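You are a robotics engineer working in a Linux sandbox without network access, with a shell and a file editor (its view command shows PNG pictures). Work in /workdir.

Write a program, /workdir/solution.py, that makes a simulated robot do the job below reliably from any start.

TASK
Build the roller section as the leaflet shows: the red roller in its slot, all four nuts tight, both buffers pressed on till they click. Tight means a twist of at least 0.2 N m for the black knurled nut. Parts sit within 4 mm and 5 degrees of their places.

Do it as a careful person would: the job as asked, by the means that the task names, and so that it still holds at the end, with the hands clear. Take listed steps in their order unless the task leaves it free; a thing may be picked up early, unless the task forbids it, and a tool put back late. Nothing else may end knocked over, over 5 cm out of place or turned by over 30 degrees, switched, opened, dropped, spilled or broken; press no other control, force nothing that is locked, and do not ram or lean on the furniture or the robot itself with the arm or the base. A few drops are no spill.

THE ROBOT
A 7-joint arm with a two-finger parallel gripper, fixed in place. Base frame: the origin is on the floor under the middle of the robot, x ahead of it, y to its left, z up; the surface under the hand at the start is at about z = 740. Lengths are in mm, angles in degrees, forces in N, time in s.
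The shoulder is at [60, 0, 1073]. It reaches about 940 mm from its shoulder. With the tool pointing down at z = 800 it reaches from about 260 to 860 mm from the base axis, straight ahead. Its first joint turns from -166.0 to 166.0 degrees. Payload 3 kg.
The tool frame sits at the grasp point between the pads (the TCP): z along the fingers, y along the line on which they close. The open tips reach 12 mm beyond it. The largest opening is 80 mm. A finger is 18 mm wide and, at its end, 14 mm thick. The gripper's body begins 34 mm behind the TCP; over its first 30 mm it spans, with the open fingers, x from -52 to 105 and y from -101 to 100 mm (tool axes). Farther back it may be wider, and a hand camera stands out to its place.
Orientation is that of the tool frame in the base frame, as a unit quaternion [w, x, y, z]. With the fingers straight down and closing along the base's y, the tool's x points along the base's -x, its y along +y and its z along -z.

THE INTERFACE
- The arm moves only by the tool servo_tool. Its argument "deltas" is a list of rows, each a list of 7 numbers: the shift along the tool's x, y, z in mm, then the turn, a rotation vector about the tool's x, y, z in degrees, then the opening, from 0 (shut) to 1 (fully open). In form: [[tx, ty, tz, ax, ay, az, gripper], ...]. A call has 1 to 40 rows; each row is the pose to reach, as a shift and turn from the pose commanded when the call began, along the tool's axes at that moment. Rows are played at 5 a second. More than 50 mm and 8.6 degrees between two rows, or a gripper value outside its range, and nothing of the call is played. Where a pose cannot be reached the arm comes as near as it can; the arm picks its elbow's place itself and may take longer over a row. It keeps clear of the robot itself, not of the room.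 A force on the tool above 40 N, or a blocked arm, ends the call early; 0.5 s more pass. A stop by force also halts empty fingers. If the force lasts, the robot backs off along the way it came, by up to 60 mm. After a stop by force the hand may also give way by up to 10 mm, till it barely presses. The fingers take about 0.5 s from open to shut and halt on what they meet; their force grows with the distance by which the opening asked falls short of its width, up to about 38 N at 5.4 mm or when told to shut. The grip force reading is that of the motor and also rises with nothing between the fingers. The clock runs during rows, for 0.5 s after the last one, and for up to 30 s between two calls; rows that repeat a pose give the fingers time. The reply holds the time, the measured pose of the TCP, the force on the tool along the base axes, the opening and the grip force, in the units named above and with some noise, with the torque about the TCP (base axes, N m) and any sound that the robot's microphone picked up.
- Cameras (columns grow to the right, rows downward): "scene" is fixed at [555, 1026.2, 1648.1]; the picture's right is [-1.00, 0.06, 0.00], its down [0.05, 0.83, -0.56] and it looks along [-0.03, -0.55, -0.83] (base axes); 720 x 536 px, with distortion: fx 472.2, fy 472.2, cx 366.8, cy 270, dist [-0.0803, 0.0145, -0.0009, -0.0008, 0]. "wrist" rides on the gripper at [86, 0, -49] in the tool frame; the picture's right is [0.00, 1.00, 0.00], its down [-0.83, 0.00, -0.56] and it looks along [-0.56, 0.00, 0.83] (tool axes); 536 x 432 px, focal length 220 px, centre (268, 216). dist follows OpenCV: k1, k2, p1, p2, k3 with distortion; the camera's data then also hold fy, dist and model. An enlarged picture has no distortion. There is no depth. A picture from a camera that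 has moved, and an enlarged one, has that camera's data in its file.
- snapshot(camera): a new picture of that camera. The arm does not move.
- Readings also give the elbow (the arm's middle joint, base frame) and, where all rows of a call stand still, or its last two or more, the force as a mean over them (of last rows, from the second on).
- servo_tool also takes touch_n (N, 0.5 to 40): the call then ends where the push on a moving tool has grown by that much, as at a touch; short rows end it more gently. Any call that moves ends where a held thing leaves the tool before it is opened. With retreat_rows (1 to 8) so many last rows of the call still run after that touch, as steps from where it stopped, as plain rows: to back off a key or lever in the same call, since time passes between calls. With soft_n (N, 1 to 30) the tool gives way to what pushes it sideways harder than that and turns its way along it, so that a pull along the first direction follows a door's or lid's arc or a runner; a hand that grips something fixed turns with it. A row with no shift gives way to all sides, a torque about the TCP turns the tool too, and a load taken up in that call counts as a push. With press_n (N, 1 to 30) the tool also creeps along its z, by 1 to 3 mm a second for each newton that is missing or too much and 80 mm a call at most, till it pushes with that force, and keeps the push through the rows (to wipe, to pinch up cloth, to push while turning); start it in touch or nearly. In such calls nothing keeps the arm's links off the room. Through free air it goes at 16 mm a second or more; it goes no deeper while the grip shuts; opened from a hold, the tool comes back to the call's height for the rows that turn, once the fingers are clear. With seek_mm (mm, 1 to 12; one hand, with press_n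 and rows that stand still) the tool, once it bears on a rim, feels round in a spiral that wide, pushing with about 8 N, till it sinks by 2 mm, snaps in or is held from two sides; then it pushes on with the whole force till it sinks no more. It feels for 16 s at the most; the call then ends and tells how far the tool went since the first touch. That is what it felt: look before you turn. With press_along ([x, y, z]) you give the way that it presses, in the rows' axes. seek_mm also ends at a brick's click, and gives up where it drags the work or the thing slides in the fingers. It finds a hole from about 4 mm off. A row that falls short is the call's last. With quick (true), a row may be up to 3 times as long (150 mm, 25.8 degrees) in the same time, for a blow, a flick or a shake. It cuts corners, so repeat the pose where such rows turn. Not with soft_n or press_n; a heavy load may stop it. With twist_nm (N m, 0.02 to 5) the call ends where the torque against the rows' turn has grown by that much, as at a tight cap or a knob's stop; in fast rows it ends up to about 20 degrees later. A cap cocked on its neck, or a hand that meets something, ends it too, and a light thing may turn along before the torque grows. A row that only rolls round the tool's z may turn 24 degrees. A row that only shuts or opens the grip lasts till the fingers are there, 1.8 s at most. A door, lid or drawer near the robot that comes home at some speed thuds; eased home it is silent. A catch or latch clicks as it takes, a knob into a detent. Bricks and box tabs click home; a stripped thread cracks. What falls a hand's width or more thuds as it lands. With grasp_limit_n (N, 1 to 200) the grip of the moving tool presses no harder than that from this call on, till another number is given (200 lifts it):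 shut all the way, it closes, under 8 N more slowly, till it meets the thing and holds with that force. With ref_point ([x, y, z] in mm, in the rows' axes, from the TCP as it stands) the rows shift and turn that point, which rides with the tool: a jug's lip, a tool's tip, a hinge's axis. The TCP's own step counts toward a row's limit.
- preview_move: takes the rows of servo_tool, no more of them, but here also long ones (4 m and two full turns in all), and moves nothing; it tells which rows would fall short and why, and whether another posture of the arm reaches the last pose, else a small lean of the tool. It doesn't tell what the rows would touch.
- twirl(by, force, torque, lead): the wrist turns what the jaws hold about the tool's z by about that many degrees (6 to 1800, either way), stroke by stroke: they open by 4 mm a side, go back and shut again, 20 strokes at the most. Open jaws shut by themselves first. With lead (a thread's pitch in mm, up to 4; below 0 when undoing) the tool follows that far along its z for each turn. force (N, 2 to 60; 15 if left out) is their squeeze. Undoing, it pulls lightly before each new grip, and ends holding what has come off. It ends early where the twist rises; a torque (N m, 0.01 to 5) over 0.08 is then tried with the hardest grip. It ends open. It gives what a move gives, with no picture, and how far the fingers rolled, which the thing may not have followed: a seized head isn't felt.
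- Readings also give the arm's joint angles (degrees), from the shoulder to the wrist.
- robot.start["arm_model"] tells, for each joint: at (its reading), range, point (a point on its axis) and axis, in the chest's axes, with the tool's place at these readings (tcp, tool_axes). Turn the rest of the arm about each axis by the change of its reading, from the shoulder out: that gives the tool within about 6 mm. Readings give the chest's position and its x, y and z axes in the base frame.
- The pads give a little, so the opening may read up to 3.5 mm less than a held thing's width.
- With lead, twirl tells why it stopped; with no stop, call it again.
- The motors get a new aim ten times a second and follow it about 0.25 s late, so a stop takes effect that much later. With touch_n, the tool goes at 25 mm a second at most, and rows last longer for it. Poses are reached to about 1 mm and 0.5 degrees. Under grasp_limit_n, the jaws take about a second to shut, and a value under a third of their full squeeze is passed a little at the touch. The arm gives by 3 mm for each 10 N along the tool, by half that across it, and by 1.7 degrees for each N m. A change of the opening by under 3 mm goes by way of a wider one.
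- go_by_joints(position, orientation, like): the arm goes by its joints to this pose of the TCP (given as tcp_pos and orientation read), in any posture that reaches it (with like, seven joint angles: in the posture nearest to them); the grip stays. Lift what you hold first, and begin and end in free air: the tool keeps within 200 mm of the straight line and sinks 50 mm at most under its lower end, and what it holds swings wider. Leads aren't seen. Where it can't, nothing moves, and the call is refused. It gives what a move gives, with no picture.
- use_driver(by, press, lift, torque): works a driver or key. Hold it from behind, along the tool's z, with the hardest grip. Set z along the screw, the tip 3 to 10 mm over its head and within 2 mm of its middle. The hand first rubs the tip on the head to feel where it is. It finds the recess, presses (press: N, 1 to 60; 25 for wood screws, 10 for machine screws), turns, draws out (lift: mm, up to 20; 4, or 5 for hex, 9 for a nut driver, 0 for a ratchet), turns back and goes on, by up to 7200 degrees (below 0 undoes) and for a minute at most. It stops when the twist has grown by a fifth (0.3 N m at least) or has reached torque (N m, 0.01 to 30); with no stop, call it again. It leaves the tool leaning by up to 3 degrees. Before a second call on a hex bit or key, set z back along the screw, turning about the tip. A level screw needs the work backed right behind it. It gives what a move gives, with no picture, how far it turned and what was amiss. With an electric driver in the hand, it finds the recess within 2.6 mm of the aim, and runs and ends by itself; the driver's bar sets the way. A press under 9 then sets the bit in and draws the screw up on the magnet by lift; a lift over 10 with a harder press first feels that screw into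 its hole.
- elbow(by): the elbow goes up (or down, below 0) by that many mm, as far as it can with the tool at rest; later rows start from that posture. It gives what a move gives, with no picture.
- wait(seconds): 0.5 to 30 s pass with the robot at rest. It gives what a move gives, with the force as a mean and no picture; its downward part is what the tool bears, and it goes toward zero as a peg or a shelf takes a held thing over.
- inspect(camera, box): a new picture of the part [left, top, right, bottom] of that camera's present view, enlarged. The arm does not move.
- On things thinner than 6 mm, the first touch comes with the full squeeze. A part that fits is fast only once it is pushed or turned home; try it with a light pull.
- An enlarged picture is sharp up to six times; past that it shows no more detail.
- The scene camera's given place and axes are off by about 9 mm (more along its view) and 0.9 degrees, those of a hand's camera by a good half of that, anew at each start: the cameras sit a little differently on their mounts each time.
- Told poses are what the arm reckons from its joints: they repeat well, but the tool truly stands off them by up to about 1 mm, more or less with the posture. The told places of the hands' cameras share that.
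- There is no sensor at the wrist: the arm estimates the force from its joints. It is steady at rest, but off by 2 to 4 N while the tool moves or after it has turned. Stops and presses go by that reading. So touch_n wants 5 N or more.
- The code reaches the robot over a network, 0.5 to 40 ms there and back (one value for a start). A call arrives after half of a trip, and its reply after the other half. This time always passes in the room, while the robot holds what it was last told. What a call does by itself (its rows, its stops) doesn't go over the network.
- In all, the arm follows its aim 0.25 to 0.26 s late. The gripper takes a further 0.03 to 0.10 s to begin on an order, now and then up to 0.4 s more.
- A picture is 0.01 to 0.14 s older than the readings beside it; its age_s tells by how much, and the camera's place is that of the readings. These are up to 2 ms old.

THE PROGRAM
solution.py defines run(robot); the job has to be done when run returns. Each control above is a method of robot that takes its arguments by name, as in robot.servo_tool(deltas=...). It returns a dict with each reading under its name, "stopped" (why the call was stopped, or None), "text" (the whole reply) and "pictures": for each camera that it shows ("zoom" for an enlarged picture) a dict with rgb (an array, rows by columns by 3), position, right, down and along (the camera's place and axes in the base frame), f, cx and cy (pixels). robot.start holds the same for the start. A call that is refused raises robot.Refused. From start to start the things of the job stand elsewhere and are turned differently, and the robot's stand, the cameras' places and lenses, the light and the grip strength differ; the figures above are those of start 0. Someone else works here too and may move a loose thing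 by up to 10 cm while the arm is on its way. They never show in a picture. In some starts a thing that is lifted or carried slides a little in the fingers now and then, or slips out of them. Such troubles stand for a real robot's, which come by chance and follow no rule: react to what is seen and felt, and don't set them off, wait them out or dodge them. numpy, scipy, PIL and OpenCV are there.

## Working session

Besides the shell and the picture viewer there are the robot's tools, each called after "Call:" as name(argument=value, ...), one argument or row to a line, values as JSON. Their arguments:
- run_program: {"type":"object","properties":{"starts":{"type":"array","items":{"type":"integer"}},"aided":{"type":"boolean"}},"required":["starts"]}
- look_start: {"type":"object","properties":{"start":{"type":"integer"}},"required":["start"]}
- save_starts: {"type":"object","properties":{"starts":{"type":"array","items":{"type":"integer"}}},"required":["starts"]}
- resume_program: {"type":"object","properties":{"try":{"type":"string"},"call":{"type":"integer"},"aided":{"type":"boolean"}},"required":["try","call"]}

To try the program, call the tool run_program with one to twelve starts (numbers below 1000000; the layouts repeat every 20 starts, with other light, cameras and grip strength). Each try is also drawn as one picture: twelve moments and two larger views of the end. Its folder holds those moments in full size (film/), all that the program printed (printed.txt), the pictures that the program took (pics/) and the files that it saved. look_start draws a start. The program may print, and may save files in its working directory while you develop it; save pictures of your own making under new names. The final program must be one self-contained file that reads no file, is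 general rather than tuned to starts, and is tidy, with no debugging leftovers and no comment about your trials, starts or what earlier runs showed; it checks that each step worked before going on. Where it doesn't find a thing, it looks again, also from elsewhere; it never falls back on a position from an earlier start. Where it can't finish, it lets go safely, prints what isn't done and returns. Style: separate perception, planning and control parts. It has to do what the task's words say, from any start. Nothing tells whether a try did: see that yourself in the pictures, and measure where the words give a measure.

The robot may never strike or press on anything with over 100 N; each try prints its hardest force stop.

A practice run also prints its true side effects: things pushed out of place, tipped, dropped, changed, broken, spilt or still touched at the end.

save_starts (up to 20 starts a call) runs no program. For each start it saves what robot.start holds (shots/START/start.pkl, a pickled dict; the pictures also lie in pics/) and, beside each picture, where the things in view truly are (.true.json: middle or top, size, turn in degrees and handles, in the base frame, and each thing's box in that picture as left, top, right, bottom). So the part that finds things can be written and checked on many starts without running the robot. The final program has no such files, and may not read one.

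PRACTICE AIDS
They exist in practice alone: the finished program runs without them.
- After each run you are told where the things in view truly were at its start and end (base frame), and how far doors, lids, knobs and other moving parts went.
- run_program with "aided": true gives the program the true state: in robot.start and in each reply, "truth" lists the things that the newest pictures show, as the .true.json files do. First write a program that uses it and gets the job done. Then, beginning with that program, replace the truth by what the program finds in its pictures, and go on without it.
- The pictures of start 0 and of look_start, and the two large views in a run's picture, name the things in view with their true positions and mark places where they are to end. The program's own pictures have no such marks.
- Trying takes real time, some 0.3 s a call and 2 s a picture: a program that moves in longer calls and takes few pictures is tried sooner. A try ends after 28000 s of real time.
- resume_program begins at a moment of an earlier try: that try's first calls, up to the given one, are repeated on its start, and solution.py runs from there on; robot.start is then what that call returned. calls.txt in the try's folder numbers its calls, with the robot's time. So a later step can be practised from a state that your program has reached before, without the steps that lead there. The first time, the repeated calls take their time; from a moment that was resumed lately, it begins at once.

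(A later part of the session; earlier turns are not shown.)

Call:
run_program(
  starts=[0,13,15,19],
)

```text
start 0: the program ran to its end; ended at 1075 s after 695 calls; force stops 0; side effects: none; picture: runs/017_start0/film.png
truly, at the start (base frame, mm): grey drum roller middle [695.0, 90.0, 770.0], turned 135.0 degrees; grey drum roller middle [599.0, 186.0, 770.0], turned 135.0 degrees; grey drum roller middle [827.0, 170.0, 770.0], turned 135.0 degrees; red brake roller middle [647.0, 138.0, 770.0], turned 135.0 degrees; grey drum roller middle [779.0, 218.0, 770.0], turned 135.0 degrees; blue keeper bar middle [430.0, 416.0, 758.0], turned 135.0 degrees; blue keeper bar middle [386.0, 376.0, 758.0], turned 132.0 degrees; black knurled nut middle [383.0, 671.0, 753.0], turned 135.0 degrees; black knurled nut middle [343.0, 711.0, 753.0], turned 135.0 degrees; yellow end buffer middle [286.0, 739.0, 768.0], turned 131.0 degrees; black knurled nut middle [343.0, 612.0, 753.0], turned 138.0 degrees; black knurled nut middle [313.0, 652.0, 753.0], turned 143.0 degrees; yellow end buffer middle [261.0, 706.0, 768.0], turned 130.0 degrees; leaflet middle [296.0, 268.0, 873.0], turned 135.0 degrees
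truly, at the end (base frame, mm): grey drum roller middle [559.0, 438.0, 782.0], turned 135.0 degrees; grey drum roller middle [468.0, 529.0, 782.0], turned 135.0 degrees; grey drum roller middle [604.0, 394.0, 782.0], turned 135.0 degrees; red brake roller middle [513.0, 484.0, 782.0], turned 135.0 degrees; grey drum roller middle [649.0, 348.0, 782.0], turned 135.0 degrees; blue keeper bar middle [591.0, 471.0, 790.0], turned 135.0 degrees; blue keeper bar middle [526.0, 406.0, 790.0], turned 135.0 degrees; black knurled nut middle [722.0, 339.0, 800.0], turned 111.0 degrees; black knurled nut middle [459.0, 602.0, 800.0], turned 127.0 degrees; yellow end buffer middle [422.0, 602.0, 810.0], turned 131.0 degrees; black knurled nut middle [395.0, 538.0, 800.0], turned 126.0 degrees; black knurled nut middle [658.0, 275.0, 800.0], turned 116.0 degrees; yellow end buffer middle [395.0, 576.0, 810.0], turned 85.0 degrees; leaflet middle [296.0, 268.0, 873.0], turned 135.0 degrees
bar 1: bar 1 is not in its place
bar 1: bar 1 is not in its place
real time 946.0543904304504

start 13: the program ran to its end; ended at 518 s after 317 calls; force stops 0; side effects: none; picture: runs/017_start13/film.png
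truly, at the start (base frame, mm): grey drum roller middle [695.0, 90.0, 770.0], turned 135.0 degrees; grey drum roller middle [599.0, 186.0, 770.0], turned 135.0 degrees; grey drum roller middle [827.0, 170.0, 770.0], turned 135.0 degrees; red brake roller middle [647.0, 138.0, 770.0], turned 135.0 degrees; grey drum roller middle [779.0, 218.0, 770.0], turned 135.0 degrees; blue keeper bar middle [420.0, 411.0, 758.0], turned 137.0 degrees; blue keeper bar middle [346.0, 378.0, 748.0], turned 133.0 degrees; black knurled nut middle [380.0, 654.0, 753.0], turned 131.0 degrees; black knurled nut middle [341.0, 693.0, 753.0], turned 122.0 degrees; yellow end buffer middle [303.0, 748.0, 768.0], turned 125.0 degrees; black knurled nut middle [340.0, 629.0, 753.0], turned 135.0 degrees; black knurled nut middle [284.0, 672.0, 753.0], turned 135.0 degrees; yellow end buffer middle [246.0, 713.0, 768.0], turned 136.0 degrees; leaflet middle [323.0, 230.0, 873.0], turned 135.0 degrees
truly, at the end (base frame, mm): grey drum roller middle [468.0, 529.0, 782.0], turned 135.0 degrees; grey drum roller middle [559.0, 438.0, 782.0], turned 135.0 degrees; grey drum roller middle [604.0, 393.0, 782.0], turned 135.0 degrees; red brake roller middle [513.0, 484.0, 782.0], turned 135.0 degrees; grey drum roller middle [649.0, 348.0, 782.0], turned 135.0 degrees; blue keeper bar middle [420.0, 410.0, 758.0], turned 138.0 degrees; blue keeper bar middle [346.0, 378.0, 748.0], turned 133.0 degrees; black knurled nut middle [380.0, 654.0, 753.0], turned 131.0 degrees; black knurled nut middle [341.0, 693.0, 753.0], turned 122.0 degrees; yellow end buffer middle [303.0, 748.0, 768.0], turned 125.0 degrees; black knurled nut middle [340.0, 629.0, 753.0], turned 135.0 degrees; black knurled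 nut middle [284.0, 672.0, 753.0], turned 135.0 degrees; yellow end buffer middle [246.0, 713.0, 768.0], turned 136.0 degrees; leaflet middle [323.0, 230.0, 873.0], turned 135.0 degrees
bar 1: the keeper bar is not where it was
bar 1: the keeper bar is not where it was
bar 1: the keeper bar is not where it was
bar 1: the keeper bar is not where it was
bar 1: the keeper bar is not where it was
bar 1: the keeper bar is not where it was
bar 1: the keeper bar is not where it was
bar 1: the keeper bar is not where it was
Stopped: bar 1 could not be fitted
real time 455.1729187965393

start 15: the program ran to its end; ended at 808 s after 517 calls; force stops 0; side effects: section nut is still touched; picture: runs/017_start15/film.png
truly, at the start (base frame, mm): grey drum roller middle [695.0, 90.0, 770.0], turned 135.0 degrees; grey drum roller middle [599.0, 186.0, 770.0], turned 135.0 degrees; grey drum roller middle [827.0, 170.0, 770.0], turned 135.0 degrees; red brake roller middle [647.0, 138.0, 770.0], turned 135.0 degrees; grey drum roller middle [779.0, 218.0, 770.0], turned 135.0 degrees; blue keeper bar middle [428.0, 411.0, 758.0], turned 138.0 degrees; blue keeper bar middle [378.0, 368.0, 753.0], turned 140.0 degrees; black knurled nut middle [369.0, 664.0, 753.0], turned 130.0 degrees; black knurled nut middle [343.0, 710.0, 753.0], turned 142.0 degrees; yellow end buffer middle [305.0, 748.0, 768.0], turned 160.0 degrees; black knurled nut middle [340.0, 629.0, 753.0], turned 135.0 degrees; black knurled nut middle [301.0, 668.0, 753.0], turned 135.0 degrees; yellow end buffer middle [278.0, 706.0, 768.0], turned 139.0 degrees; leaflet middle [370.0, 178.0, 873.0], turned 134.0 degrees
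truly, at the end (base frame, mm): grey drum roller middle [469.0, 529.0, 782.0], turned 135.0 degrees; grey drum roller middle [559.0, 439.0, 782.0], turned 135.0 degrees; grey drum roller middle [604.0, 393.0, 782.0], turned 135.0 degrees; red brake roller middle [514.0, 483.0, 782.0], turned 135.0 degrees; grey drum roller middle [650.0, 348.0, 782.0], turned 135.0 degrees; blue keeper bar middle [591.0, 471.0, 790.0], turned 135.0 degrees; blue keeper bar middle [526.0, 407.0, 791.0], turned 135.0 degrees; black knurled nut middle [459.0, 602.0, 800.0], turned 112.0 degrees; black knurled nut middle [722.0, 339.0, 800.0], turned 130.0 degrees; yellow end buffer middle [305.0, 748.0, 768.0], turned 160.0 degrees; black knurled nut middle [658.0, 275.0, 801.0], turned 111.0 degrees; black knurled nut middle [301.0, 668.0, 753.0], turned 135.0 degrees; yellow end buffer middle [278.0, 706.0, 768.0], turned 139.0 degrees; leaflet middle [370.0, 178.0, 873.0], turned 134.0 degrees
bar 2: the keeper bar is not where it was
Traceback (most recent call last):
  File "solution.py", line 1489, in run
    try: _run(REC)
         ~~~~^^^^^
  File "solution.py", line 1458, in run
    job.build()
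    ~~~~~~~~~^^
  File "solution.py", line 1444, in build
    self.install(seat)
    ~~~~~~~~~~~~^^^^^^
  File "solution.py", line 1426, in install
    self.tighten(seat)
    ~~~~~~~~~~~~^^^^^^
  File "solution.py", line 1514, in g
    print('~ ==', name, getattr(a[0], 'name', '') if a else '', 'real %.0f' % (_time.time() - REC.t0)); r = f(self, *a, **k)
                                                                                                            ~^^^^^^^^^^^^^^^
  File "solution.py", line 1394, in tighten
    turned, stopped = arm.wind(start, angle, step, TIGHT_NM, opening)
                      ~~~~~~~~^^^^^^^^^^^^^^^^^^^^^^^^^^^^^^^^^^^^^^^
  File "solution.py", line 1023, in wind
    free = self.play([start.turned(-Z * a) for a in np.arange(step, angle + 1, step)], twist_nm=twist)
  File "solution.py", line 982, in play
    self.note(self.robot.servo_tool(deltas=rows, **guards))
              ~~~~~~~~~~~~~~~~~~~~~^^^^^^^^^^^^^^^^^^^^^^^
  File "solution.py", line 1478, in call
    r = f(**kw); s.log.append((name, kw, s._slim(r)))
Refused: row 1 steps farther than a row can; nothing moved

real time 736.071207523346

start 19: the program ran to its end; ended at 827 s after 521 calls; force stops 0; side effects: section nut is still touched; picture: runs/017_start19/film.png
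truly, at the start (base frame, mm): grey drum roller middle [695.0, 90.0, 770.0], turned 135.0 degrees; grey drum roller middle [599.0, 186.0, 770.0], turned 135.0 degrees; grey drum roller middle [827.0, 170.0, 770.0], turned 135.0 degrees; red brake roller middle [647.0, 138.0, 770.0], turned 135.0 degrees; grey drum roller middle [779.0, 218.0, 770.0], turned 135.0 degrees; blue keeper bar middle [419.0, 408.0, 758.0], turned 135.0 degrees; blue keeper bar middle [393.0, 341.0, 744.0], turned 134.0 degrees; black knurled nut middle [397.0, 679.0, 753.0], turned 135.0 degrees; black knurled nut middle [356.0, 701.0, 753.0], turned 138.0 degrees; yellow end buffer middle [302.0, 770.0, 768.0], turned 140.0 degrees; black knurled nut middle [351.0, 642.0, 753.0], turned 127.0 degrees; black knurled nut middle [317.0, 675.0, 753.0], turned 133.0 degrees; yellow end buffer middle [279.0, 727.0, 768.0], turned 131.0 degrees; leaflet middle [340.0, 220.0, 873.0], turned 135.0 degrees
truly, at the end (base frame, mm): grey drum roller middle [468.0, 529.0, 782.0], turned 135.0 degrees; grey drum roller middle [559.0, 438.0, 782.0], turned 135.0 degrees; grey drum roller middle [603.0, 393.0, 782.0], turned 135.0 degrees; red brake roller middle [513.0, 484.0, 782.0], turned 135.0 degrees; grey drum roller middle [649.0, 348.0, 782.0], turned 135.0 degrees; blue keeper bar middle [590.0, 471.0, 790.0], turned 135.0 degrees; blue keeper bar middle [526.0, 407.0, 790.0], turned 135.0 degrees; black knurled nut middle [722.0, 339.0, 800.0], turned 117.0 degrees; black knurled nut middle [459.0, 602.0, 800.0], turned 120.0 degrees; yellow end buffer middle [302.0, 770.0, 768.0], turned 140.0 degrees; black knurled nut middle [658.0, 275.0, 800.0], turned 100.0 degrees; black knurled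 nut middle [395.0, 538.0, 805.0], turned 15.0 degrees; yellow end buffer middle [279.0, 727.0, 768.0], turned 131.0 degrees; leaflet middle [340.0, 220.0, 873.0], turned 135.0 degrees
Traceback (most recent call last):
  File "solution.py", line 1489, in run
    try: _run(REC)
         ~~~~^^^^^
  File "solution.py", line 1458, in run
    job.build()
    ~~~~~~~~~^^
  File "solution.py", line 1444, in build
    self.install(seat)
    ~~~~~~~~~~~~^^^^^^
  File "solution.py", line 1426, in install
    self.tighten(seat)
    ~~~~~~~~~~~~^^^^^^
  File "solution.py", line 1514, in g
    print('~ ==', name, getattr(a[0], 'name', '') if a else '', 'real %.0f' % (_time.time() - REC.t0)); r = f(self, *a, **k)
                                                                                                            ~^^^^^^^^^^^^^^^
  File "solution.py", line 1394, in tighten
    turned, stopped = arm.wind(start, angle, step, TIGHT_NM, opening)
                      ~~~~~~~~^^^^^^^^^^^^^^^^^^^^^^^^^^^^^^^^^^^^^^^
  File "solution.py", line 1023, in wind
    free = self.play([start.turned(-Z * a) for a in np.arange(step, angle + 1, step)], twist_nm=twist)
  File "solution.py", line 982, in play
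    self.note(self.robot.servo_tool(deltas=rows, **guards))
              ~~~~~~~~~~~~~~~~~~~~~^^^^^^^^^^^^^^^^^^^^^^^
  File "solution.py", line 1478, in call
    r = f(**kw); s.log.append((name, kw, s._slim(r)))
Refused: row 1 steps farther than a row can; nothing moved

real time 733.8314838409424
```

```bash
cd /workdir; ls; wc -l src/*.py
```

```text
backup
build.sh
dev
pics
runs
shots
solution.py
src
start0
  267 src/0_geometry.py
  357 src/1_perception.py
  326 src/2_planning.py
  120 src/3_control.py
  390 src/4_job.py
 1460 total
```

```bash
cd /workdir; cat src/0_geometry.py src/3_control.py
```

```text
"""Builds the roller section: five rollers, two keeper bars, four nuts and two buffers.

The file has five parts: geometry (poses and the kit's dimensions), perception,
planning, control, and the job that ties them together.
Lengths are in mm, angles in degrees, forces in N.
"""
import functools
import itertools

import cv2
import numpy as np
from scipy.spatial.transform import Rotation

# ======================================================================================
# Geometry
# ======================================================================================

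X, Y, Z = np.eye(3)


class Trouble(Exception):
    """A step did not work out."""


def unit(v):
    v = np.asarray(v, float)
    return v / np.maximum(np.linalg.norm(v, axis=-1, keepdims=True), 1e-9)


def level(v):
    return np.asarray(v, float) * [1, 1, 0]


def turn(rotvec):
    return Rotation.from_rotvec(np.array(rotvec, float), degrees=True).as_matrix()


def rotvec(R):
    return Rotation.from_matrix(R).as_rotvec(degrees=True)


def heading(v):
    return np.degrees(np.arctan2(v[1], v[0]))


def bearing(angle):
    return np.array([np.cos(np.radians(angle)), np.sin(np.radians(angle)), 0.0])


def wrap(angle, middle=0.0):
    return (angle - middle + 180) % 360 - 180 + middle


def angle_between(a, b):
    return np.degrees(np.arccos(np.clip(unit(a) @ unit(b), -1, 1)))


def shortest_turn(a, b):
    """Rotation vector that takes direction a to direction b."""
    return unit(np.cross(a, b)) * angle_between(a, b)


def grid(xs, ys, zs):
    return np.stack(np.meshgrid(xs, ys, zs, indexing='ij'), axis=-1).reshape(-1, 3).astype(float)


def circle(radius, count=24):
    a = np.arange(count) * 2 * np.pi / count
    return radius * np.column_stack([np.cos(a), np.sin(a), 0 * a])


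class Pose:
    """A rigid placement: pose(points) maps local points outward, a @ b chains two."""

    def __init__(self, p=(0, 0, 0), R=None):
        self.p = np.array(p, float)
        self.R = np.eye(3) if R is None else R

    def __call__(self, points):
        return np.asarray(points, float) @ self.R.T + self.p

    def __matmul__(self, other):
        return Pose(self(other.p), self.R @ other.R)

    def local(self, points):
        return (np.asarray(points, float) - self.p) @ self.R

    def inverse(self):
        return Pose(-self.p @ self.R, self.R.T)

    def shifted(self, by):
        return Pose(self.p + by, self.R)

    def turned(self, by, about=None):
        about = self.p if about is None else about
        return Pose(about + turn(by) @ (self.p - about), turn(by) @ self.R)

    def nudged(self, step):
        """Shifted by step[:3] and turned by step[3:], both in the pose's own axes."""
        return self @ Pose(step[:3], turn(step[3:6]))

    x = property(lambda self: self.R[:, 0])
    y = property(lambda self: self.R[:, 1])
    z = property(lambda self: self.R[:, 2])


def upright(p, yaw=0.0):
    return Pose(p, turn(Z * yaw))


class Solid:
    """A box, or with round_axis a cylinder, for clearance and line-of-sight tests."""

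    def __init__(self, pose, half, round_axis=None):
        self.pose, self.half, self.round_axis = pose, np.array(half, float), round_axis

    @staticmethod
    def spanning(pose, low, high, round_axis=None):
        low, high = np.array(low, float), np.array(high, float)
        return Solid(pose @ Pose((low + high) / 2), abs(high - low) / 2, round_axis)

    def distance(self, points):
        q = abs(self.pose.local(points))
        if self.round_axis is None:
            d = q - self.half
        else:
            k = self.round_axis
            radial = np.linalg.norm(np.delete(q, k, axis=1), axis=1)
            d = np.column_stack([q[:, k] - self.half[k], radial - self.half[k - 1]])
        return np.linalg.norm(np.maximum(d, 0), axis=1) + np.minimum(d.max(axis=1), 0)

    def hides(self, eye, points, grow=0.0):
        start = self.pose.local(eye)
        way = self.pose.local(points) - start
        way[abs(way) < 1e-9] = 1e-9
        a, b = (-self.half - grow - start) / way, (self.half + grow - start) / way
        enter, leave = np.minimum(a, b).max(axis=1), np.maximum(a, b).min(axis=1)
        return (enter < leave) & (leave > 0) & (enter < 1)

    def skin(self, spacing):
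        """Points on the surface of the box."""
        q = grid(*[np.linspace(-h, h, int(np.ceil(2 * h / spacing)) + 1) for h in self.half])
        return self.pose(q[(abs(q) > self.half - 1e-6).any(axis=1)])


# The frame's axes: x along the rails towards the buffers, z up from the bench.
BENCH_Z = 740.0
PLATE_HALF, PLATE_TOP = (225.0, 66.0), 6.0
RAIL_Y, RAIL_HALF, RAIL_TOP = 45.0, (200.0, 7.0), 47.0
SLOTS, SLOT_MOUTH, AXLE_Z = 64.0 * np.arange(-2, 3), 6.3, 42.0
STUD_X, STUD_TOP = 186.0, 66.0
BLOCK_X, BLOCK_HALF_Y, BLOCK_TOP = (204.0, 224.5), 35.5, 50.0
PIN_X, PIN_Y, PIN_TOP = 213.0, 19.0, 68.5
THREAD_PITCH, NUT_TRAVEL = 1.25, 7.5

# The leaflet's axes: x along its foot, y from the foot to the back of its stand, z up.
LEAFLET_HALF, LEAFLET_SHEET, LEAFLET_LEAN, LEAFLET_BASE = 210.0, 300.0, 28.5, 190.0
SHEET = Pose(R=turn(X * (90 - LEAFLET_LEAN)))
TOP_VIEW_MIDDLE, TOP_VIEW_HALF = (128.0, 68.0, 0.0), (76.0, 40.0)


def lathe(profile, count=48):
    return np.vstack([circle(radius, count) + Z * height for radius, height in profile])


def slab(low, high):
    """Corners of a box, with more points between them so that any part of it can be cut off."""
    return grid(*[np.linspace(a, b, int(np.ceil((b - a) / 25)) + 1) for a, b in zip(low, high)])


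class Face:
    """A convex shape of one colour, whose outline is sampled at the given spacing and may be ragged."""

    def __init__(self, colour, corners, spacing, ragged=0.12):
        self.colour, self.corners, self.spacing, self.ragged = colour, corners, spacing, ragged
        self.rim = 2 * np.sort(np.ptp(corners, axis=0))[1:].sum()


RAIL_PIECES = list(zip([-RAIL_HALF[0] + 2, *(SLOTS + SLOT_MOUTH)], [*(SLOTS - SLOT_MOUTH), RAIL_HALF[0] - 2]))
FRAME_FACES = [
    Face('dark', slab((-PLATE_HALF[0], -PLATE_HALF[1], 0), (*PLATE_HALF, PLATE_TOP)), 6),
    Face('steel', slab((BLOCK_X[0], -BLOCK_HALF_Y, BLOCK_TOP), (BLOCK_X[1], BLOCK_HALF_Y, BLOCK_TOP)), 4),
    *[Face('steel', grid(piece, (y - RAIL_HALF[1], y + RAIL_HALF[1]), (RAIL_TOP,)), 4)
      for piece in RAIL_PIECES for y in (-RAIL_Y, RAIL_Y)]]
LEAFLET_FACES = [Face('paper', SHEET(slab((-LEAFLET_HALF, 3, 0), (LEAFLET_HALF, LEAFLET_SHEET, 0))), 8)]


class Kind:
    """A sort of part: how many there are, its size about its middle, the axis it is round about, the shape it
    shows, how much of that outline proves it, and the turns about its x axis in which it can lie."""

    def __init__(self, name, count, half, round_axis, face, proof, attitudes):
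        self.name, self.count, self.half, self.round_axis = name, count, np.array(half, float), round_axis
        self.faces, self.proof, self.attitudes = [face], proof, attitudes


DRUM = lathe([(22, -34), (24, -32), (24, 32), (22, 34)]) @ turn(X * 90)
GREY_ROLLER = Kind('grey roller', 4, (24, 37, 24), 1, Face('grey', DRUM, 2), 0.45, (0,))
RED_ROLLER = Kind('red roller', 1, (24, 37, 24), 1, Face('red', DRUM, 2), 0.45, (0,))
BAR = Kind('keeper bar', 2, (200, 8, 4), None, Face('blue', slab((-200, -8, -4), (200, 8, 4)), 3), 0.55, (0, 90))
NUT = Kind('nut', 4, (13, 13, 5.5), 2, Face('black', lathe([(12.6, -5.5), (12.6, 5.5)]), 1, 0.35), 0.55, (0, 90))
BUFFER = Kind('buffer', 2, (12, 12, 20), 2, Face('yellow', lathe([(12, -20), (12, 17), (9, 20)]), 1.5), 0.55, (0, 90))
ROLLERS = (GREY_ROLLER, RED_ROLLER)
KINDS = (*ROLLERS, BAR, NUT, BUFFER)


class Part:
    """One part where it was seen, with the share of its outline that the pictures bore out."""

    def __init__(self, kind, pose, seen=0.0):
        self.kind, self.pose, self.seen, self.views = kind, pose, seen, []

    def solids(self):
        if self.kind in ROLLERS:
            return [Solid(self.pose, half, 1) for half in ((24, 34, 24), (11, 37, 11), (4, 52, 4))]
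        return [Solid(self.pose, self.kind.half, self.kind.round_axis)]

    def corners(self):
        return self.pose(self.kind.faces[0].corners)

    def overlaps(self, other, views):
        """Whether this part stands on the other's line of sight in most of the views."""
        spine = self.pose(np.linspace(-0.6, 0.6, 7)[:, None] * X * self.kind.half[0])
        eyes = [view.pose.p for view in views if view.shows(spine).any()]
        return np.mean([other.solids()[0].hides(eye, 2 * spine - eye) for eye in eyes] or [0]) > 0.4


def frame_solids(frame):
    solids = [Solid.spanning(frame, (-PLATE_HALF[0], -PLATE_HALF[1], 0), (*PLATE_HALF, PLATE_TOP)),
              Solid.spanning(frame, (BLOCK_X[0], -BLOCK_HALF_Y, 0), (BLOCK_X[1], BLOCK_HALF_Y, BLOCK_TOP))]
    for side in (-1, 1):
        solids.append(Solid(frame @ Pose((0, side * RAIL_Y, RAIL_TOP / 2)), (*RAIL_HALF, RAIL_TOP / 2)))
        solids.append(Solid(frame @ Pose((PIN_X, side * PIN_Y, PIN_TOP - 10)), (5, 5, 10), 2))
        solids += [Solid(frame @ Pose((x, side * RAIL_Y, STUD_TOP - 10)), (4, 4, 10), 2)
                   for x in (-STUD_X, STUD_X)]
    return solids


def leaflet_solids(leaflet):
    return [Solid.spanning(leaflet @ SHEET, (-LEAFLET_HALF, 0, -20), (LEAFLET_HALF, LEAFLET_SHEET, 0)),
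            Solid.spanning(leaflet, (-LEAFLET_HALF, 0, 0), (LEAFLET_HALF, LEAFLET_BASE, 4))]


# The hand, in the tool's axes.
TIP, FULL_OPENING, HAND_CAMERA = 12.0, 80.0, (86.0, 0.0, -49.5)
HAND_BODY = [((-31, -101, -100), (31, 101, -34)),
             ((64, -18, -78), (106, 18, -34)),
             ((30, -10, -125), (90, 10, -70)),
             ((-66, -20, -105), (-35, 20, -52)),
             ((-50, -90, -165), (50, 60, -100)),
             ((-52, -52, -260), (52, 52, -165))]


def finger_solids(tool, opening):
    solids = []
    for side in (-1, 1):
        inner = side * opening / 2
        solids.append(Solid.spanning(tool, (-9, inner, -8), (9, inner + side * 14.5, TIP)))
        solids.append(Solid.spanning(tool, (-10, inner + side * 4, -21), (10, inner + side * 20, -8)))
        solids.append(Solid.spanning(tool, (-11, inner, -34), (11, inner + side * 27, -21)))
    return solids


def hand_solids(tool, opening):
    return [Solid.spanning(tool, *span) for span in HAND_BODY] + finger_solids(tool, opening)



# ======================================================================================
# Control
# ======================================================================================

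ROLL_STEP = 23.9


class Arm:
    """Moves the tool and keeps the latest readings. pose is where the tool is, aim where it was last told to be."""

    def __init__(self, robot):
        self.robot = robot
        self.opening = robot.start['gripper_width']
        self.note(robot.start)

    def note(self, reply):
        w, x, y, z = reply['orientation']
        self.aim = self.pose = Pose(reply['tcp_pos'], Rotation.from_quat([x, y, z, w]).as_matrix())
        self.width, self.elbow = reply['gripper_width'], np.array(reply['elbow'])
        self.text, self.stopped = reply['text'], reply['stopped']

    def play(self, poses, **guards):
        """Plays the poses as rows and tells whether nothing stopped them."""
        while poses:
            rows = []
            for pose in poses[:40]:
                row = [*self.aim.local(pose.p), *rotvec(self.aim.R.T @ pose.R), min(self.opening / FULL_OPENING, 1)]
                if np.linalg.norm(row[3:6]) > 170:
                    break
                rows.append([float(value) for value in row])
            self.note(self.robot.servo_tool(deltas=rows, **guards))
            if self.stopped:
                return False
            last, poses = poses[len(rows) - 1], poses[len(rows):]
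            if apart(self.pose, last) < 1.8:
                self.aim = last.shifted(0.25 * (self.pose.p - last.p)).turned(0.25 * rotvec(self.pose.R @ last.R.T))
        return True

    def move(self, *stops, step=45.0, rest=1):
        """Goes through free air by way of the stops, and rests for so many rows at the last."""
        poses = [pose for a, b in zip((self.aim, *stops), stops) for pose in straight(a, b, step)]
        if not self.play(poses + [stops[-1]] * rest):
            raise Trouble(f'a move was stopped: {self.stopped}')
        if apart(self.pose, stops[-1]) > 12:
            raise Trouble('a move fell short')

    def settle(self, goal):
        """Goes to goal as exactly as the arm can."""
        for _ in range(2):
            self.move(goal, step=15, rest=2)
            if apart(self.pose, goal) < 1.2:
                break

    def feel(self, goal, step, force):
        """Goes towards goal till it meets that force, and tells how far short of it the tool stayed."""
        self.play(straight(self.aim, goal, step) + [goal], touch_n=force)
        return np.linalg.norm(goal.p - self.pose.p)

    def set_fingers(self, opening):
        self.opening = opening
        self.play([self.aim] * 3)

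    def press(self, force, **search):
        """Pushes straight down with that force."""
        self.play([self.aim] * 8, press_n=force, press_along=(self.aim.R.T @ -Z).tolist(), **search)

    def wind(self, start, angle, step, twist, opening):
        """One clockwise stroke of the wrist: grips at start, turns till the twist has grown by so many N m,
        opens and turns back. Returns how far it turned, and whether the twist stopped it."""
        self.opening = 0
        self.play([start] * 3)
        free = self.play([start.turned(-Z * a) for a in np.arange(step, angle + 1, step)], twist_nm=twist)
        end, self.opening = self.aim, opening
        turned = wrap(heading(start.x) - heading(end.x), angle / 2)
        back = np.linspace(turned, 0, int(abs(turned) / ROLL_STEP) + 2)
        if not self.play([end] * 2 + [end.turned(Z * (turned - a)) for a in back[1:]]):
            raise Trouble(f'a move was stopped: {self.stopped}')
        return turned, not free

    def raise_elbow(self):
        """Brings the elbow back up if it has drifted to the side."""
        model = posture(self.pose)
        if model and model[0][2] - self.elbow[2] > 6:
            self.note(self.robot.elbow(by=float(model[0][2] - self.elbow[2])))


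class Eyes:
    """Takes pictures with the scene camera and the hand camera."""

    def __init__(self, robot, arm):
        self.robot, self.arm = robot, arm
        self.scene = Camera('scene', robot.start['pictures']['scene'])
        self.wrist = Camera('wrist', robot.start['pictures']['wrist'], arm.pose)
        self.bench = np.array([r * bearing(a) + Z * BENCH_Z for r in range(500, 950, 30) for a in range(-60, 90, 3)])

    def view(self, camera, picture):
        carrier = camera.carrier(picture)
        if camera.on_hand:
            self.arm.pose = carrier
        hand = hand_solids(self.arm.pose, self.arm.width)
        return View(camera, picture, carrier, hand[:1] + hand[len(HAND_BODY):] if camera.on_hand else hand)

    def look(self, camera):
        view = self.view(camera, self.robot.snapshot(camera=camera.name)['pictures'][camera.name])
        view.balance(self.bench)
        return view

    def zoom(self, camera, points, margin=14.0):
        """An enlarged view of the points and so many mm round them, in a list that is empty if they are out of sight."""
        whole = View(camera, camera.picture, self.arm.pose if camera.on_hand else Pose(), [])
        points = points[whole.shows(points)]
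        if not len(points):
            return []
        pixels, border = whole.project(points), margin * whole.scale(points)[:, None]
        low, high = (pixels - border).min(axis=0), (pixels + border).max(axis=0)
        size = whole.size * np.clip(((high - low) / whole.size).max(), 1 / 5.5, 1)
        corner = np.clip((low + high - size) / 2, 0, whole.size - size)
        box = [int(value) for value in (*corner, *(corner + size))]
        return [self.view(camera, self.robot.inspect(camera=camera.name, box=box)['pictures']['zoom'])]
```

```bash
cd /workdir; cat src/4_job.py
```

```text
# ======================================================================================
# The job
# ======================================================================================

HIGH_Z, TIGHT_NM, ATTEMPTS = 1110.0, 0.28, 8


class Job:
    def __init__(self, robot):
        self.arm = Arm(robot)
        self.eyes = Eyes(robot, self.arm)
        self.world, self.grip, self.picked_at = None, None, None
        self.seats, self.done, self.started, self.surveys = [], [], None, 0

    # ---- Getting to know the bench ----

    def begin(self):
        """Finds the frame and the leaflet, reads the leaflet and trues up both cameras on the frame."""
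        arm, eyes = self.arm, self.eyes
        arm.opening = FULL_OPENING
        arm.move(Pose((*arm.pose.p[:2], max(HIGH_Z, arm.pose.p[2])), arm.pose.R))
        frame = self.find_frame()
        eyes.bench = frame(grid(np.arange(-450, 450, 20), np.arange(-140, 200, 20), (0,)))
        views, leaflet = [], None
        for second in (False, True):
            views += self.overview(frame, second)
            frame = spot_frame(views[-3], Chart(frame, (300, 300), 4)) or frame
            frame, seen = self.true_up_wrist(views, frame)
            leaflet = find_leaflet(views, Chart(frame, (500, 500), 6))
            if leaflet and seen > 0.6:
                break
        else:
            raise Trouble('the frame and the leaflet could not both be made out')
        self.world = World(frame, leaflet)
        red_slot = self.read_leaflet()
        close = []
        for tool in calibration_poses(frame):
            self.travel(tool)
            end = np.sign(frame.local(tool.p)[0])
            close += [eyes.look(eyes.wrist), *eyes.zoom(eyes.wrist, frame(end * grid((110, 215), (-55, 55), (0,)) + Z * 40))]
        self.world.frame, seen = self.true_up_wrist(views + close, frame)
        if seen < 0.6:
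            raise Trouble('the frame could not be measured')
        self.seats = plan_seats(self.world, red_slot)
        self.true_up_scene()
        self.take_stock(views + [eyes.look(eyes.scene)])

    def find_frame(self):
        """Looks for the frame with the scene camera, and failing that with the hand camera from several places."""
        arm, eyes = self.arm, self.eyes
        chart = Chart(upright((400, 0, BENCH_Z)), (700, 1000), 6)
        for azimuth in (None, 0, 40, -40, 80, -80):
            if azimuth is not None:
                arm.move(tool_pose(SHOULDER * X + 520 * bearing(azimuth) + Z * HIGH_Z, azimuth + 180))
            for camera in (eyes.scene, eyes.wrist):
                frame = spot_frame(eyes.look(camera), chart)
                if frame:
                    return frame
        raise Trouble('the frame is nowhere to be seen')

    def overview(self, frame, second):
        views = []
        for tool in overview_poses(frame, second):
            self.travel(tool)
            views.append(self.eyes.look(self.eyes.wrist))
        return views

    def true_up_wrist(self, views, frame):
        mount = {self.eyes.wrist: (5, 5, 7, 0.6, 0.6, 0.6)}
        return fit_frame(views, upright((*frame.p[:2], BENCH_Z), heading(frame.x)), mount,
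                         (10, 10, 0.3, 0.05, 0.05, 2), (14, 10, 7, 4, 2.5, 1.5, 1.5))

    def true_up_scene(self):
        eyes, frame = self.eyes, self.world.frame
        self.travel(overview_poses(frame, False)[0])
        views = [eyes.look(eyes.scene)]
        rough = spot_frame(views[0], Chart(frame, (300, 300), 6)) or frame
        rough, _ = fit_frame(views, rough, {}, (15, 15, 0.1, 0.1, 0.1, 3), (12, 8, 5, 3))
        eyes.scene.mount = frame @ rough.inverse() @ eyes.scene.mount
        for end in (-1, 1):
            views += eyes.zoom(eyes.scene, frame(grid((30 * end, 225 * end), (-66, 66), (0, 50))))
        fit_frame(views, frame, {eyes.scene: (10, 10, 15, 1, 1, 1)}, np.zeros(6), (8, 5, 3, 2, 1.5))

    def read_leaflet(self):
        eyes, leaflet = self.eyes, self.world.leaflet
        panel = leaflet @ SHEET @ Pose(TOP_VIEW_MIDDLE)
        corners = panel(grid(*[(-half, half) for half in TOP_VIEW_HALF], (0,)))
        for back, rise in ((230, 200), (260, 240), (200, 170)):
            place = panel.p - back * leaflet.y + Z * rise
            self.travel(tool_pose(place, heading(place - SHOULDER) + 345))
            for camera in (eyes.wrist, eyes.scene):
                slot = read_red_slot(eyes.zoom(camera, corners), leaflet)
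                if slot is not None:
                    return slot
        raise Trouble('the leaflet could not be read')

    def take_stock(self, views):
        """Notes where the loose parts and the wooden holders are."""
        world = self.world
        chart = Chart(world.frame, (560, 340), 3)
        world.loose = []
        for kind in KINDS:
            missing = kind.count - sum(part.kind is kind for part in world.fitted)
            world.loose += find_parts(views, kind, missing, chart, world)
        world.wood = Wood([view for view in views if view.camera.on_hand], chart, world.solids())

    def survey(self):
        """Looks over the whole bench again, every other time from other places."""
        self.surveys += 1
        views = self.overview(self.world.frame, self.surveys % 2 == 0)
        self.world.leaflet = find_leaflet(views, Chart(self.world.frame, (500, 500), 6)) or self.world.leaflet
        self.take_stock(views + [self.eyes.look(self.eyes.scene)])

    # ---- Moving about ----

    def travel(self, goal):
        arm = self.arm
        load = self.grip and self.grip.load()
        stops = self.world.route(arm.pose, goal, max(arm.width, arm.opening), load) if self.world else [goal]
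        if stops:
            arm.move(*stops, step=30 if load else 45)
        arm.raise_elbow()

    def close_views(self, part, with_scene=False):
        """Enlarged views of a part from where the hand is; a bar gets a whole view and one for each end."""
        eyes, corners = self.eyes, part.corners()
        along = part.kind.faces[0].corners[:, 0]
        pieces = [corners[along * end > 145] for end in (-1, 1)] if part.kind is BAR else [corners]
        views = [eyes.look(eyes.wrist)] if part.kind is BAR else []
        for camera, piece in itertools.product((eyes.wrist, eyes.scene)[:1 + with_scene], pieces):
            views += eyes.zoom(camera, piece)
        return views

    # ---- Picking up ----

    def fetch(self, seat):
        """Gets a part for the seat into the hand, or at least into a better place."""
        arm, world = self.arm, self.world
        if not any(part.kind is seat.kind for part in world.loose):
            self.survey()
        parts = [part for part in world.loose if part.kind is seat.kind]
        if not parts:
            raise Trouble(f'no loose {seat.kind.name} is in sight')
        parts.sort(key=lambda part: world.leaflet.local(part.pose.p)[1])
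        part = next((part for part in parts if plan_pick(world, squared(part, 25), seat, arm.pose)), parts[0])
        self.examine(part)
        grasp = plan_pick(world, part, seat, arm.pose)
        if grasp:
            self.grasp(part, grasp)
            world.loose.remove(part)
            self.grip, self.picked_at = Grip(part.kind, grasp.hold.closed, grasp.hold.width), arm.pose
            arm.move(arm.pose.shifted(Z * 25), step=10)
            arm.move(arm.pose.shifted(Z * 60), step=20)
        elif part.kind is BAR:
            self.pull_clear(part, seat)
        else:
            raise Trouble(f'the hand has no room to take the {part.kind.name}')

    def examine(self, part):
        """Measures a loose part from close by."""
        world, views = self.world, []
        self.arm.opening = FULL_OPENING
        for tool in inspection_poses(world, part, self.arm.pose):
            self.travel(tool)
            views += self.close_views(part)
        found = measure(views, part, world.solids(without=part)) if views else None
        if not found or found.seen < part.kind.proof:
            world.phantoms.append(part)
            self.lose_track(part)
        part.pose, part.seen, part.views = found.pose, found.seen, views

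    def forget(self, kind):
        """Drops what is known of the loose parts of a kind, so that they will be looked for again."""
        self.world.loose = [part for part in self.world.loose if part.kind is not kind]

    def lose_track(self, part):
        self.forget(part.kind)
        raise Trouble(f'the {part.kind.name} is not where it was')

    def grasp(self, part, grasp):
        """Goes down to the part, takes a last look and grips it."""
        arm = self.arm
        self.travel(backed(grasp.tool, STANDOFF))
        arm.opening = grasp.opening
        tool = arm.feel(backed(grasp.tool, 24), 20, 10) < 3 and self.last_look(part, grasp.tool)
        there = tool and arm.feel(tool, 4, 7) < 2.5
        if there:
            arm.set_fingers(0)
        if not there or abs(arm.width - grasp.hold.width) > 3.8:
            arm.set_fingers(grasp.opening)
            arm.move(backed(grasp.tool, STANDOFF), step=20)
            self.lose_track(part)

    def last_look(self, part, tool):
        """The grasp corrected by one more picture, or None if the part has gone."""
        view, solids = self.eyes.look(self.eyes.wrist), self.world.solids(without=part)
        if refit([view], part.kind, part.pose, (1.5, 0.3), solids, NARROW).seen < 0.8 * part.kind.proof:
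            return None
        return tool.shifted(refit(part.views + [view], part.kind, part.pose, (3, 0.3), solids, NARROW).pose.p - part.pose.p)

    def pull_clear(self, bar, seat):
        """Pulls a bar out by its end to where its middle can be gripped."""
        arm = self.arm
        plan = plan_pull(self.world, bar, seat, arm.pose)
        if not plan:
            raise Trouble('the hand has no room to take the bar')
        grasp, stops, lying = plan
        self.grasp(bar, grasp)
        try:
            for stop in stops:
                if arm.feel(stop, 5, 15) > 6:
                    raise Trouble('the bar caught on something')
        finally:
            arm.set_fingers(grasp.opening + 8)
            arm.move(arm.pose.shifted(Z * STANDOFF), step=20)
            self.survey()

    # ---- Putting in ----

    def measure_grip(self, with_scene):
        """Sees how the part sits in the fingers now."""
        grip = self.grip
        if self.arm.width < grip.width / 2:
            raise Trouble(f'the {grip.kind.name} has left the fingers')
        expected = Part(grip.kind, self.arm.pose @ grip.tool.inverse())
        views = self.close_views(expected, with_scene)
        tool = self.arm.pose
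        found = refit(views, grip.kind, tool @ grip.tool.inverse(), (2, 1.5), self.world.solids(), WIDE)
        if found.seen < 0.6 * grip.kind.proof:
            raise Trouble(f'the {grip.kind.name} cannot be made out in the fingers')
        grip.tool = found.pose.inverse() @ tool

    def line_up(self, seat):
        """Brings the part over its seat, and returns the tool's pose that would seat it."""
        arm, rise, goal = self.arm, Z * (seat.entry + 7), None
        for _ in range(5):
            earlier, goal = goal, plan_placing(self.world, seat, self.grip, arm.pose)
            if not goal:
                self.put_back()
                raise Trouble(f'the {seat.kind.name} sits badly in the fingers')
            if apart(arm.pose, goal.shifted(rise)) > 30:
                self.travel(goal.shifted(rise + Z * 35))
            arm.settle(goal.shifted(rise))
            if earlier and apart(earlier, goal, max(seat.kind.half)) < 2:
                return goal
            self.measure_grip(with_scene=True)
        raise Trouble(f'the {seat.kind.name} keeps shifting in the fingers')

    def place(self, seat):
        """Lowers the part into its seat and lets go."""
        goal = self.line_up(seat)
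        lower = {BAR: self.lower_bar, NUT: self.lower_nut, BUFFER: self.lower_buffer}.get(seat.kind, self.lower_roller)
        if not lower(goal, seat):
            self.arm.move(goal.shifted(Z * (seat.entry + 10)), step=8)
            raise Trouble(f'{seat.name} did not go down into its place')
        self.let_go()

    def lower_roller(self, goal, seat):
        return self.arm.feel(goal.shifted(Z * 12), 5, 7) < 3 and self.arm.feel(goal, 2, 7) < 4

    def lower_bar(self, goal, seat):
        """Goes down onto the studs, and then a little outwards so that the bar passes the rollers' hubs."""
        arm, frame = self.arm, self.world.frame
        if arm.feel(goal.shifted(Z * 10), 2, 7) > 2:
            return False
        self.measure_grip(with_scene=True)
        holes = seat.pose.local((arm.pose @ self.grip.tool.inverse())([X * STUD_X, -X * STUD_X]))
        if holes[:, 2].max() > seat.entry - 4:
            return False
        outward = frame.y * np.sign(frame.local(seat.pose.p)[1]) * 0.8
        arm.feel(goal.shifted(outward + Z * 9), 1, 7)
        arm.feel(goal.shifted(outward + Z * 5), 1, 7)
        return True

    def lower_nut(self, goal, seat):
        if self.arm.feel(goal, 1.5, 6) > 2.5:
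            self.arm.press(8, seek_mm=4)
        return self.arm.pose.p[2] - goal.p[2] < 2.5

    def lower_buffer(self, goal, seat):
        """Presses the buffer on till it clicks."""
        arm = self.arm
        arm.feel(goal.shifted(-Z * 3), 1.5, 9)
        for force, search in ((10, {'seek_mm': 4}), (20, {}), (30, {})):
            if 'snap' in arm.text or 'click' in arm.text:
                break
            if not search or arm.pose.p[2] - goal.p[2] > 8:
                arm.press(force, **search)
        return 'snap' in arm.text or 'click' in arm.text

    def let_go(self):
        self.arm.set_fingers(self.grip.release)
        self.grip = None
        self.arm.move(self.arm.pose.shifted(Z * 20), self.arm.pose.shifted(Z * 60), step=15)

    def put_back(self):
        """Sets the held part down where it was taken from."""
        kind = self.grip.kind
        self.travel(self.picked_at.shifted(Z * STANDOFF))
        self.arm.feel(self.picked_at, 3, 7)
        self.let_go()
        self.forget(kind)

    def tighten(self, seat):
        """Runs the nut down its stud till the twist has stopped two strokes in a row, and then snugs it up."""
        arm, opening = self.arm, 2 * NUT.half[0] + 6
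        top = tool_pose(seat.pose.p + Z * 11, heading(seat.pose.p - SHOULDER) + ROLL_MIDDLE + 105)
        self.travel(top.shifted(Z * 45))
        nut = self.locate(NUT, seat.pose.shifted(-Z * NUT_TRAVEL / 2), (4, 3))
        self.started = seat if nut and np.linalg.norm(level(nut.pose.p - seat.pose.p)) < 3 else None
        if not self.started:
            self.forget(NUT)
            raise Trouble(f'{seat.name} is not on its stud')
        sunk, stops = np.clip(seat.pose.p[2] - nut.pose.p[2], 0, NUT_TRAVEL), 0
        arm.opening = opening
        arm.settle(top.shifted(Z * 14))
        if arm.feel(top.shifted(-Z * sunk), 3, 7) > 2.5:
            arm.move(top.shifted(Z * 60), step=15)
            raise Trouble(f'the fingers do not fit round {seat.name}')
        for _ in range(26):
            start = top.shifted(-Z * min(sunk + 0.3, NUT_TRAVEL))
            angle, step = (48, 4) if stops else (7 * ROLL_STEP, ROLL_STEP)
            turned, stopped = arm.wind(start, angle, step, TIGHT_NM, opening)
            sunk, stops = sunk + THREAD_PITCH * turned / 360, (stops + 1) * stopped
            if stops == 2:
                arm.wind(start, 32, 4, 2 * TIGHT_NM, opening)
                break
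        arm.move(arm.aim.shifted(Z * 20), arm.aim.shifted(Z * 60), step=15)
        if stops < 2:
            raise Trouble(f'{seat.name} did not come tight')

    def locate(self, kind, pose, doubt):
        """A part of that kind as it is seen near pose from where the hand is, or None."""
        views = self.close_views(Part(kind, pose), with_scene=True)
        found = refit(views, kind, pose, doubt, self.world.solids(), WIDE)
        return found if found.seen > 0.8 * kind.proof else None

    def check(self, seat):
        found, expected = self.locate(seat.kind, seat.final, (2, 3)), Part(seat.kind, seat.final, 1.0)
        if not found or np.linalg.norm(found.corners() - expected.corners(), axis=1).max() > 3.5:
            self.forget(seat.kind)
            raise Trouble(f'{seat.name} is not in its place')
        self.world.fitted.append(expected)

    def install(self, seat):
        """Fetches a part and puts it in; a nut that is already on its stud is only tightened."""
        if seat is not self.started:
            for _ in range(3):
                if not self.grip:
                    self.fetch(seat)
            if not self.grip:
                raise Trouble(f'the {seat.kind.name} could not be taken up')
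            self.place(seat)
        if seat.kind is NUT:
            self.tighten(seat)
        self.check(seat)

    def recover(self):
        """After trouble: notes whether the part is still held, and gets the hand into the open."""
        arm = self.arm
        if self.grip and arm.width < self.grip.width / 2:
            self.forget(self.grip.kind)
            self.grip = None
        lowest = self.world.frame.p[2] + 130
        if arm.pose.p[2] < lowest:
            arm.feel(Pose((*arm.pose.p[:2], lowest), arm.pose.R), 10, 25)

    def build(self):
        self.begin()
        for seat in self.seats[len(self.done):]:
            for _ in range(ATTEMPTS):
                try:
                    self.install(seat)
                    self.done.append(seat)
                    break
                except Trouble as trouble:
                    print(f'{seat.name}: {trouble}')
                    self.recover()
            else:
                raise Trouble(f'{seat.name} could not be fitted')
        self.travel(overview_poses(self.world.frame, False)[0])


def run(robot):
    job = Job(robot)
    try:
        job.build()
    except Trouble as trouble:
        print(f'Stopped: {trouble}')
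```

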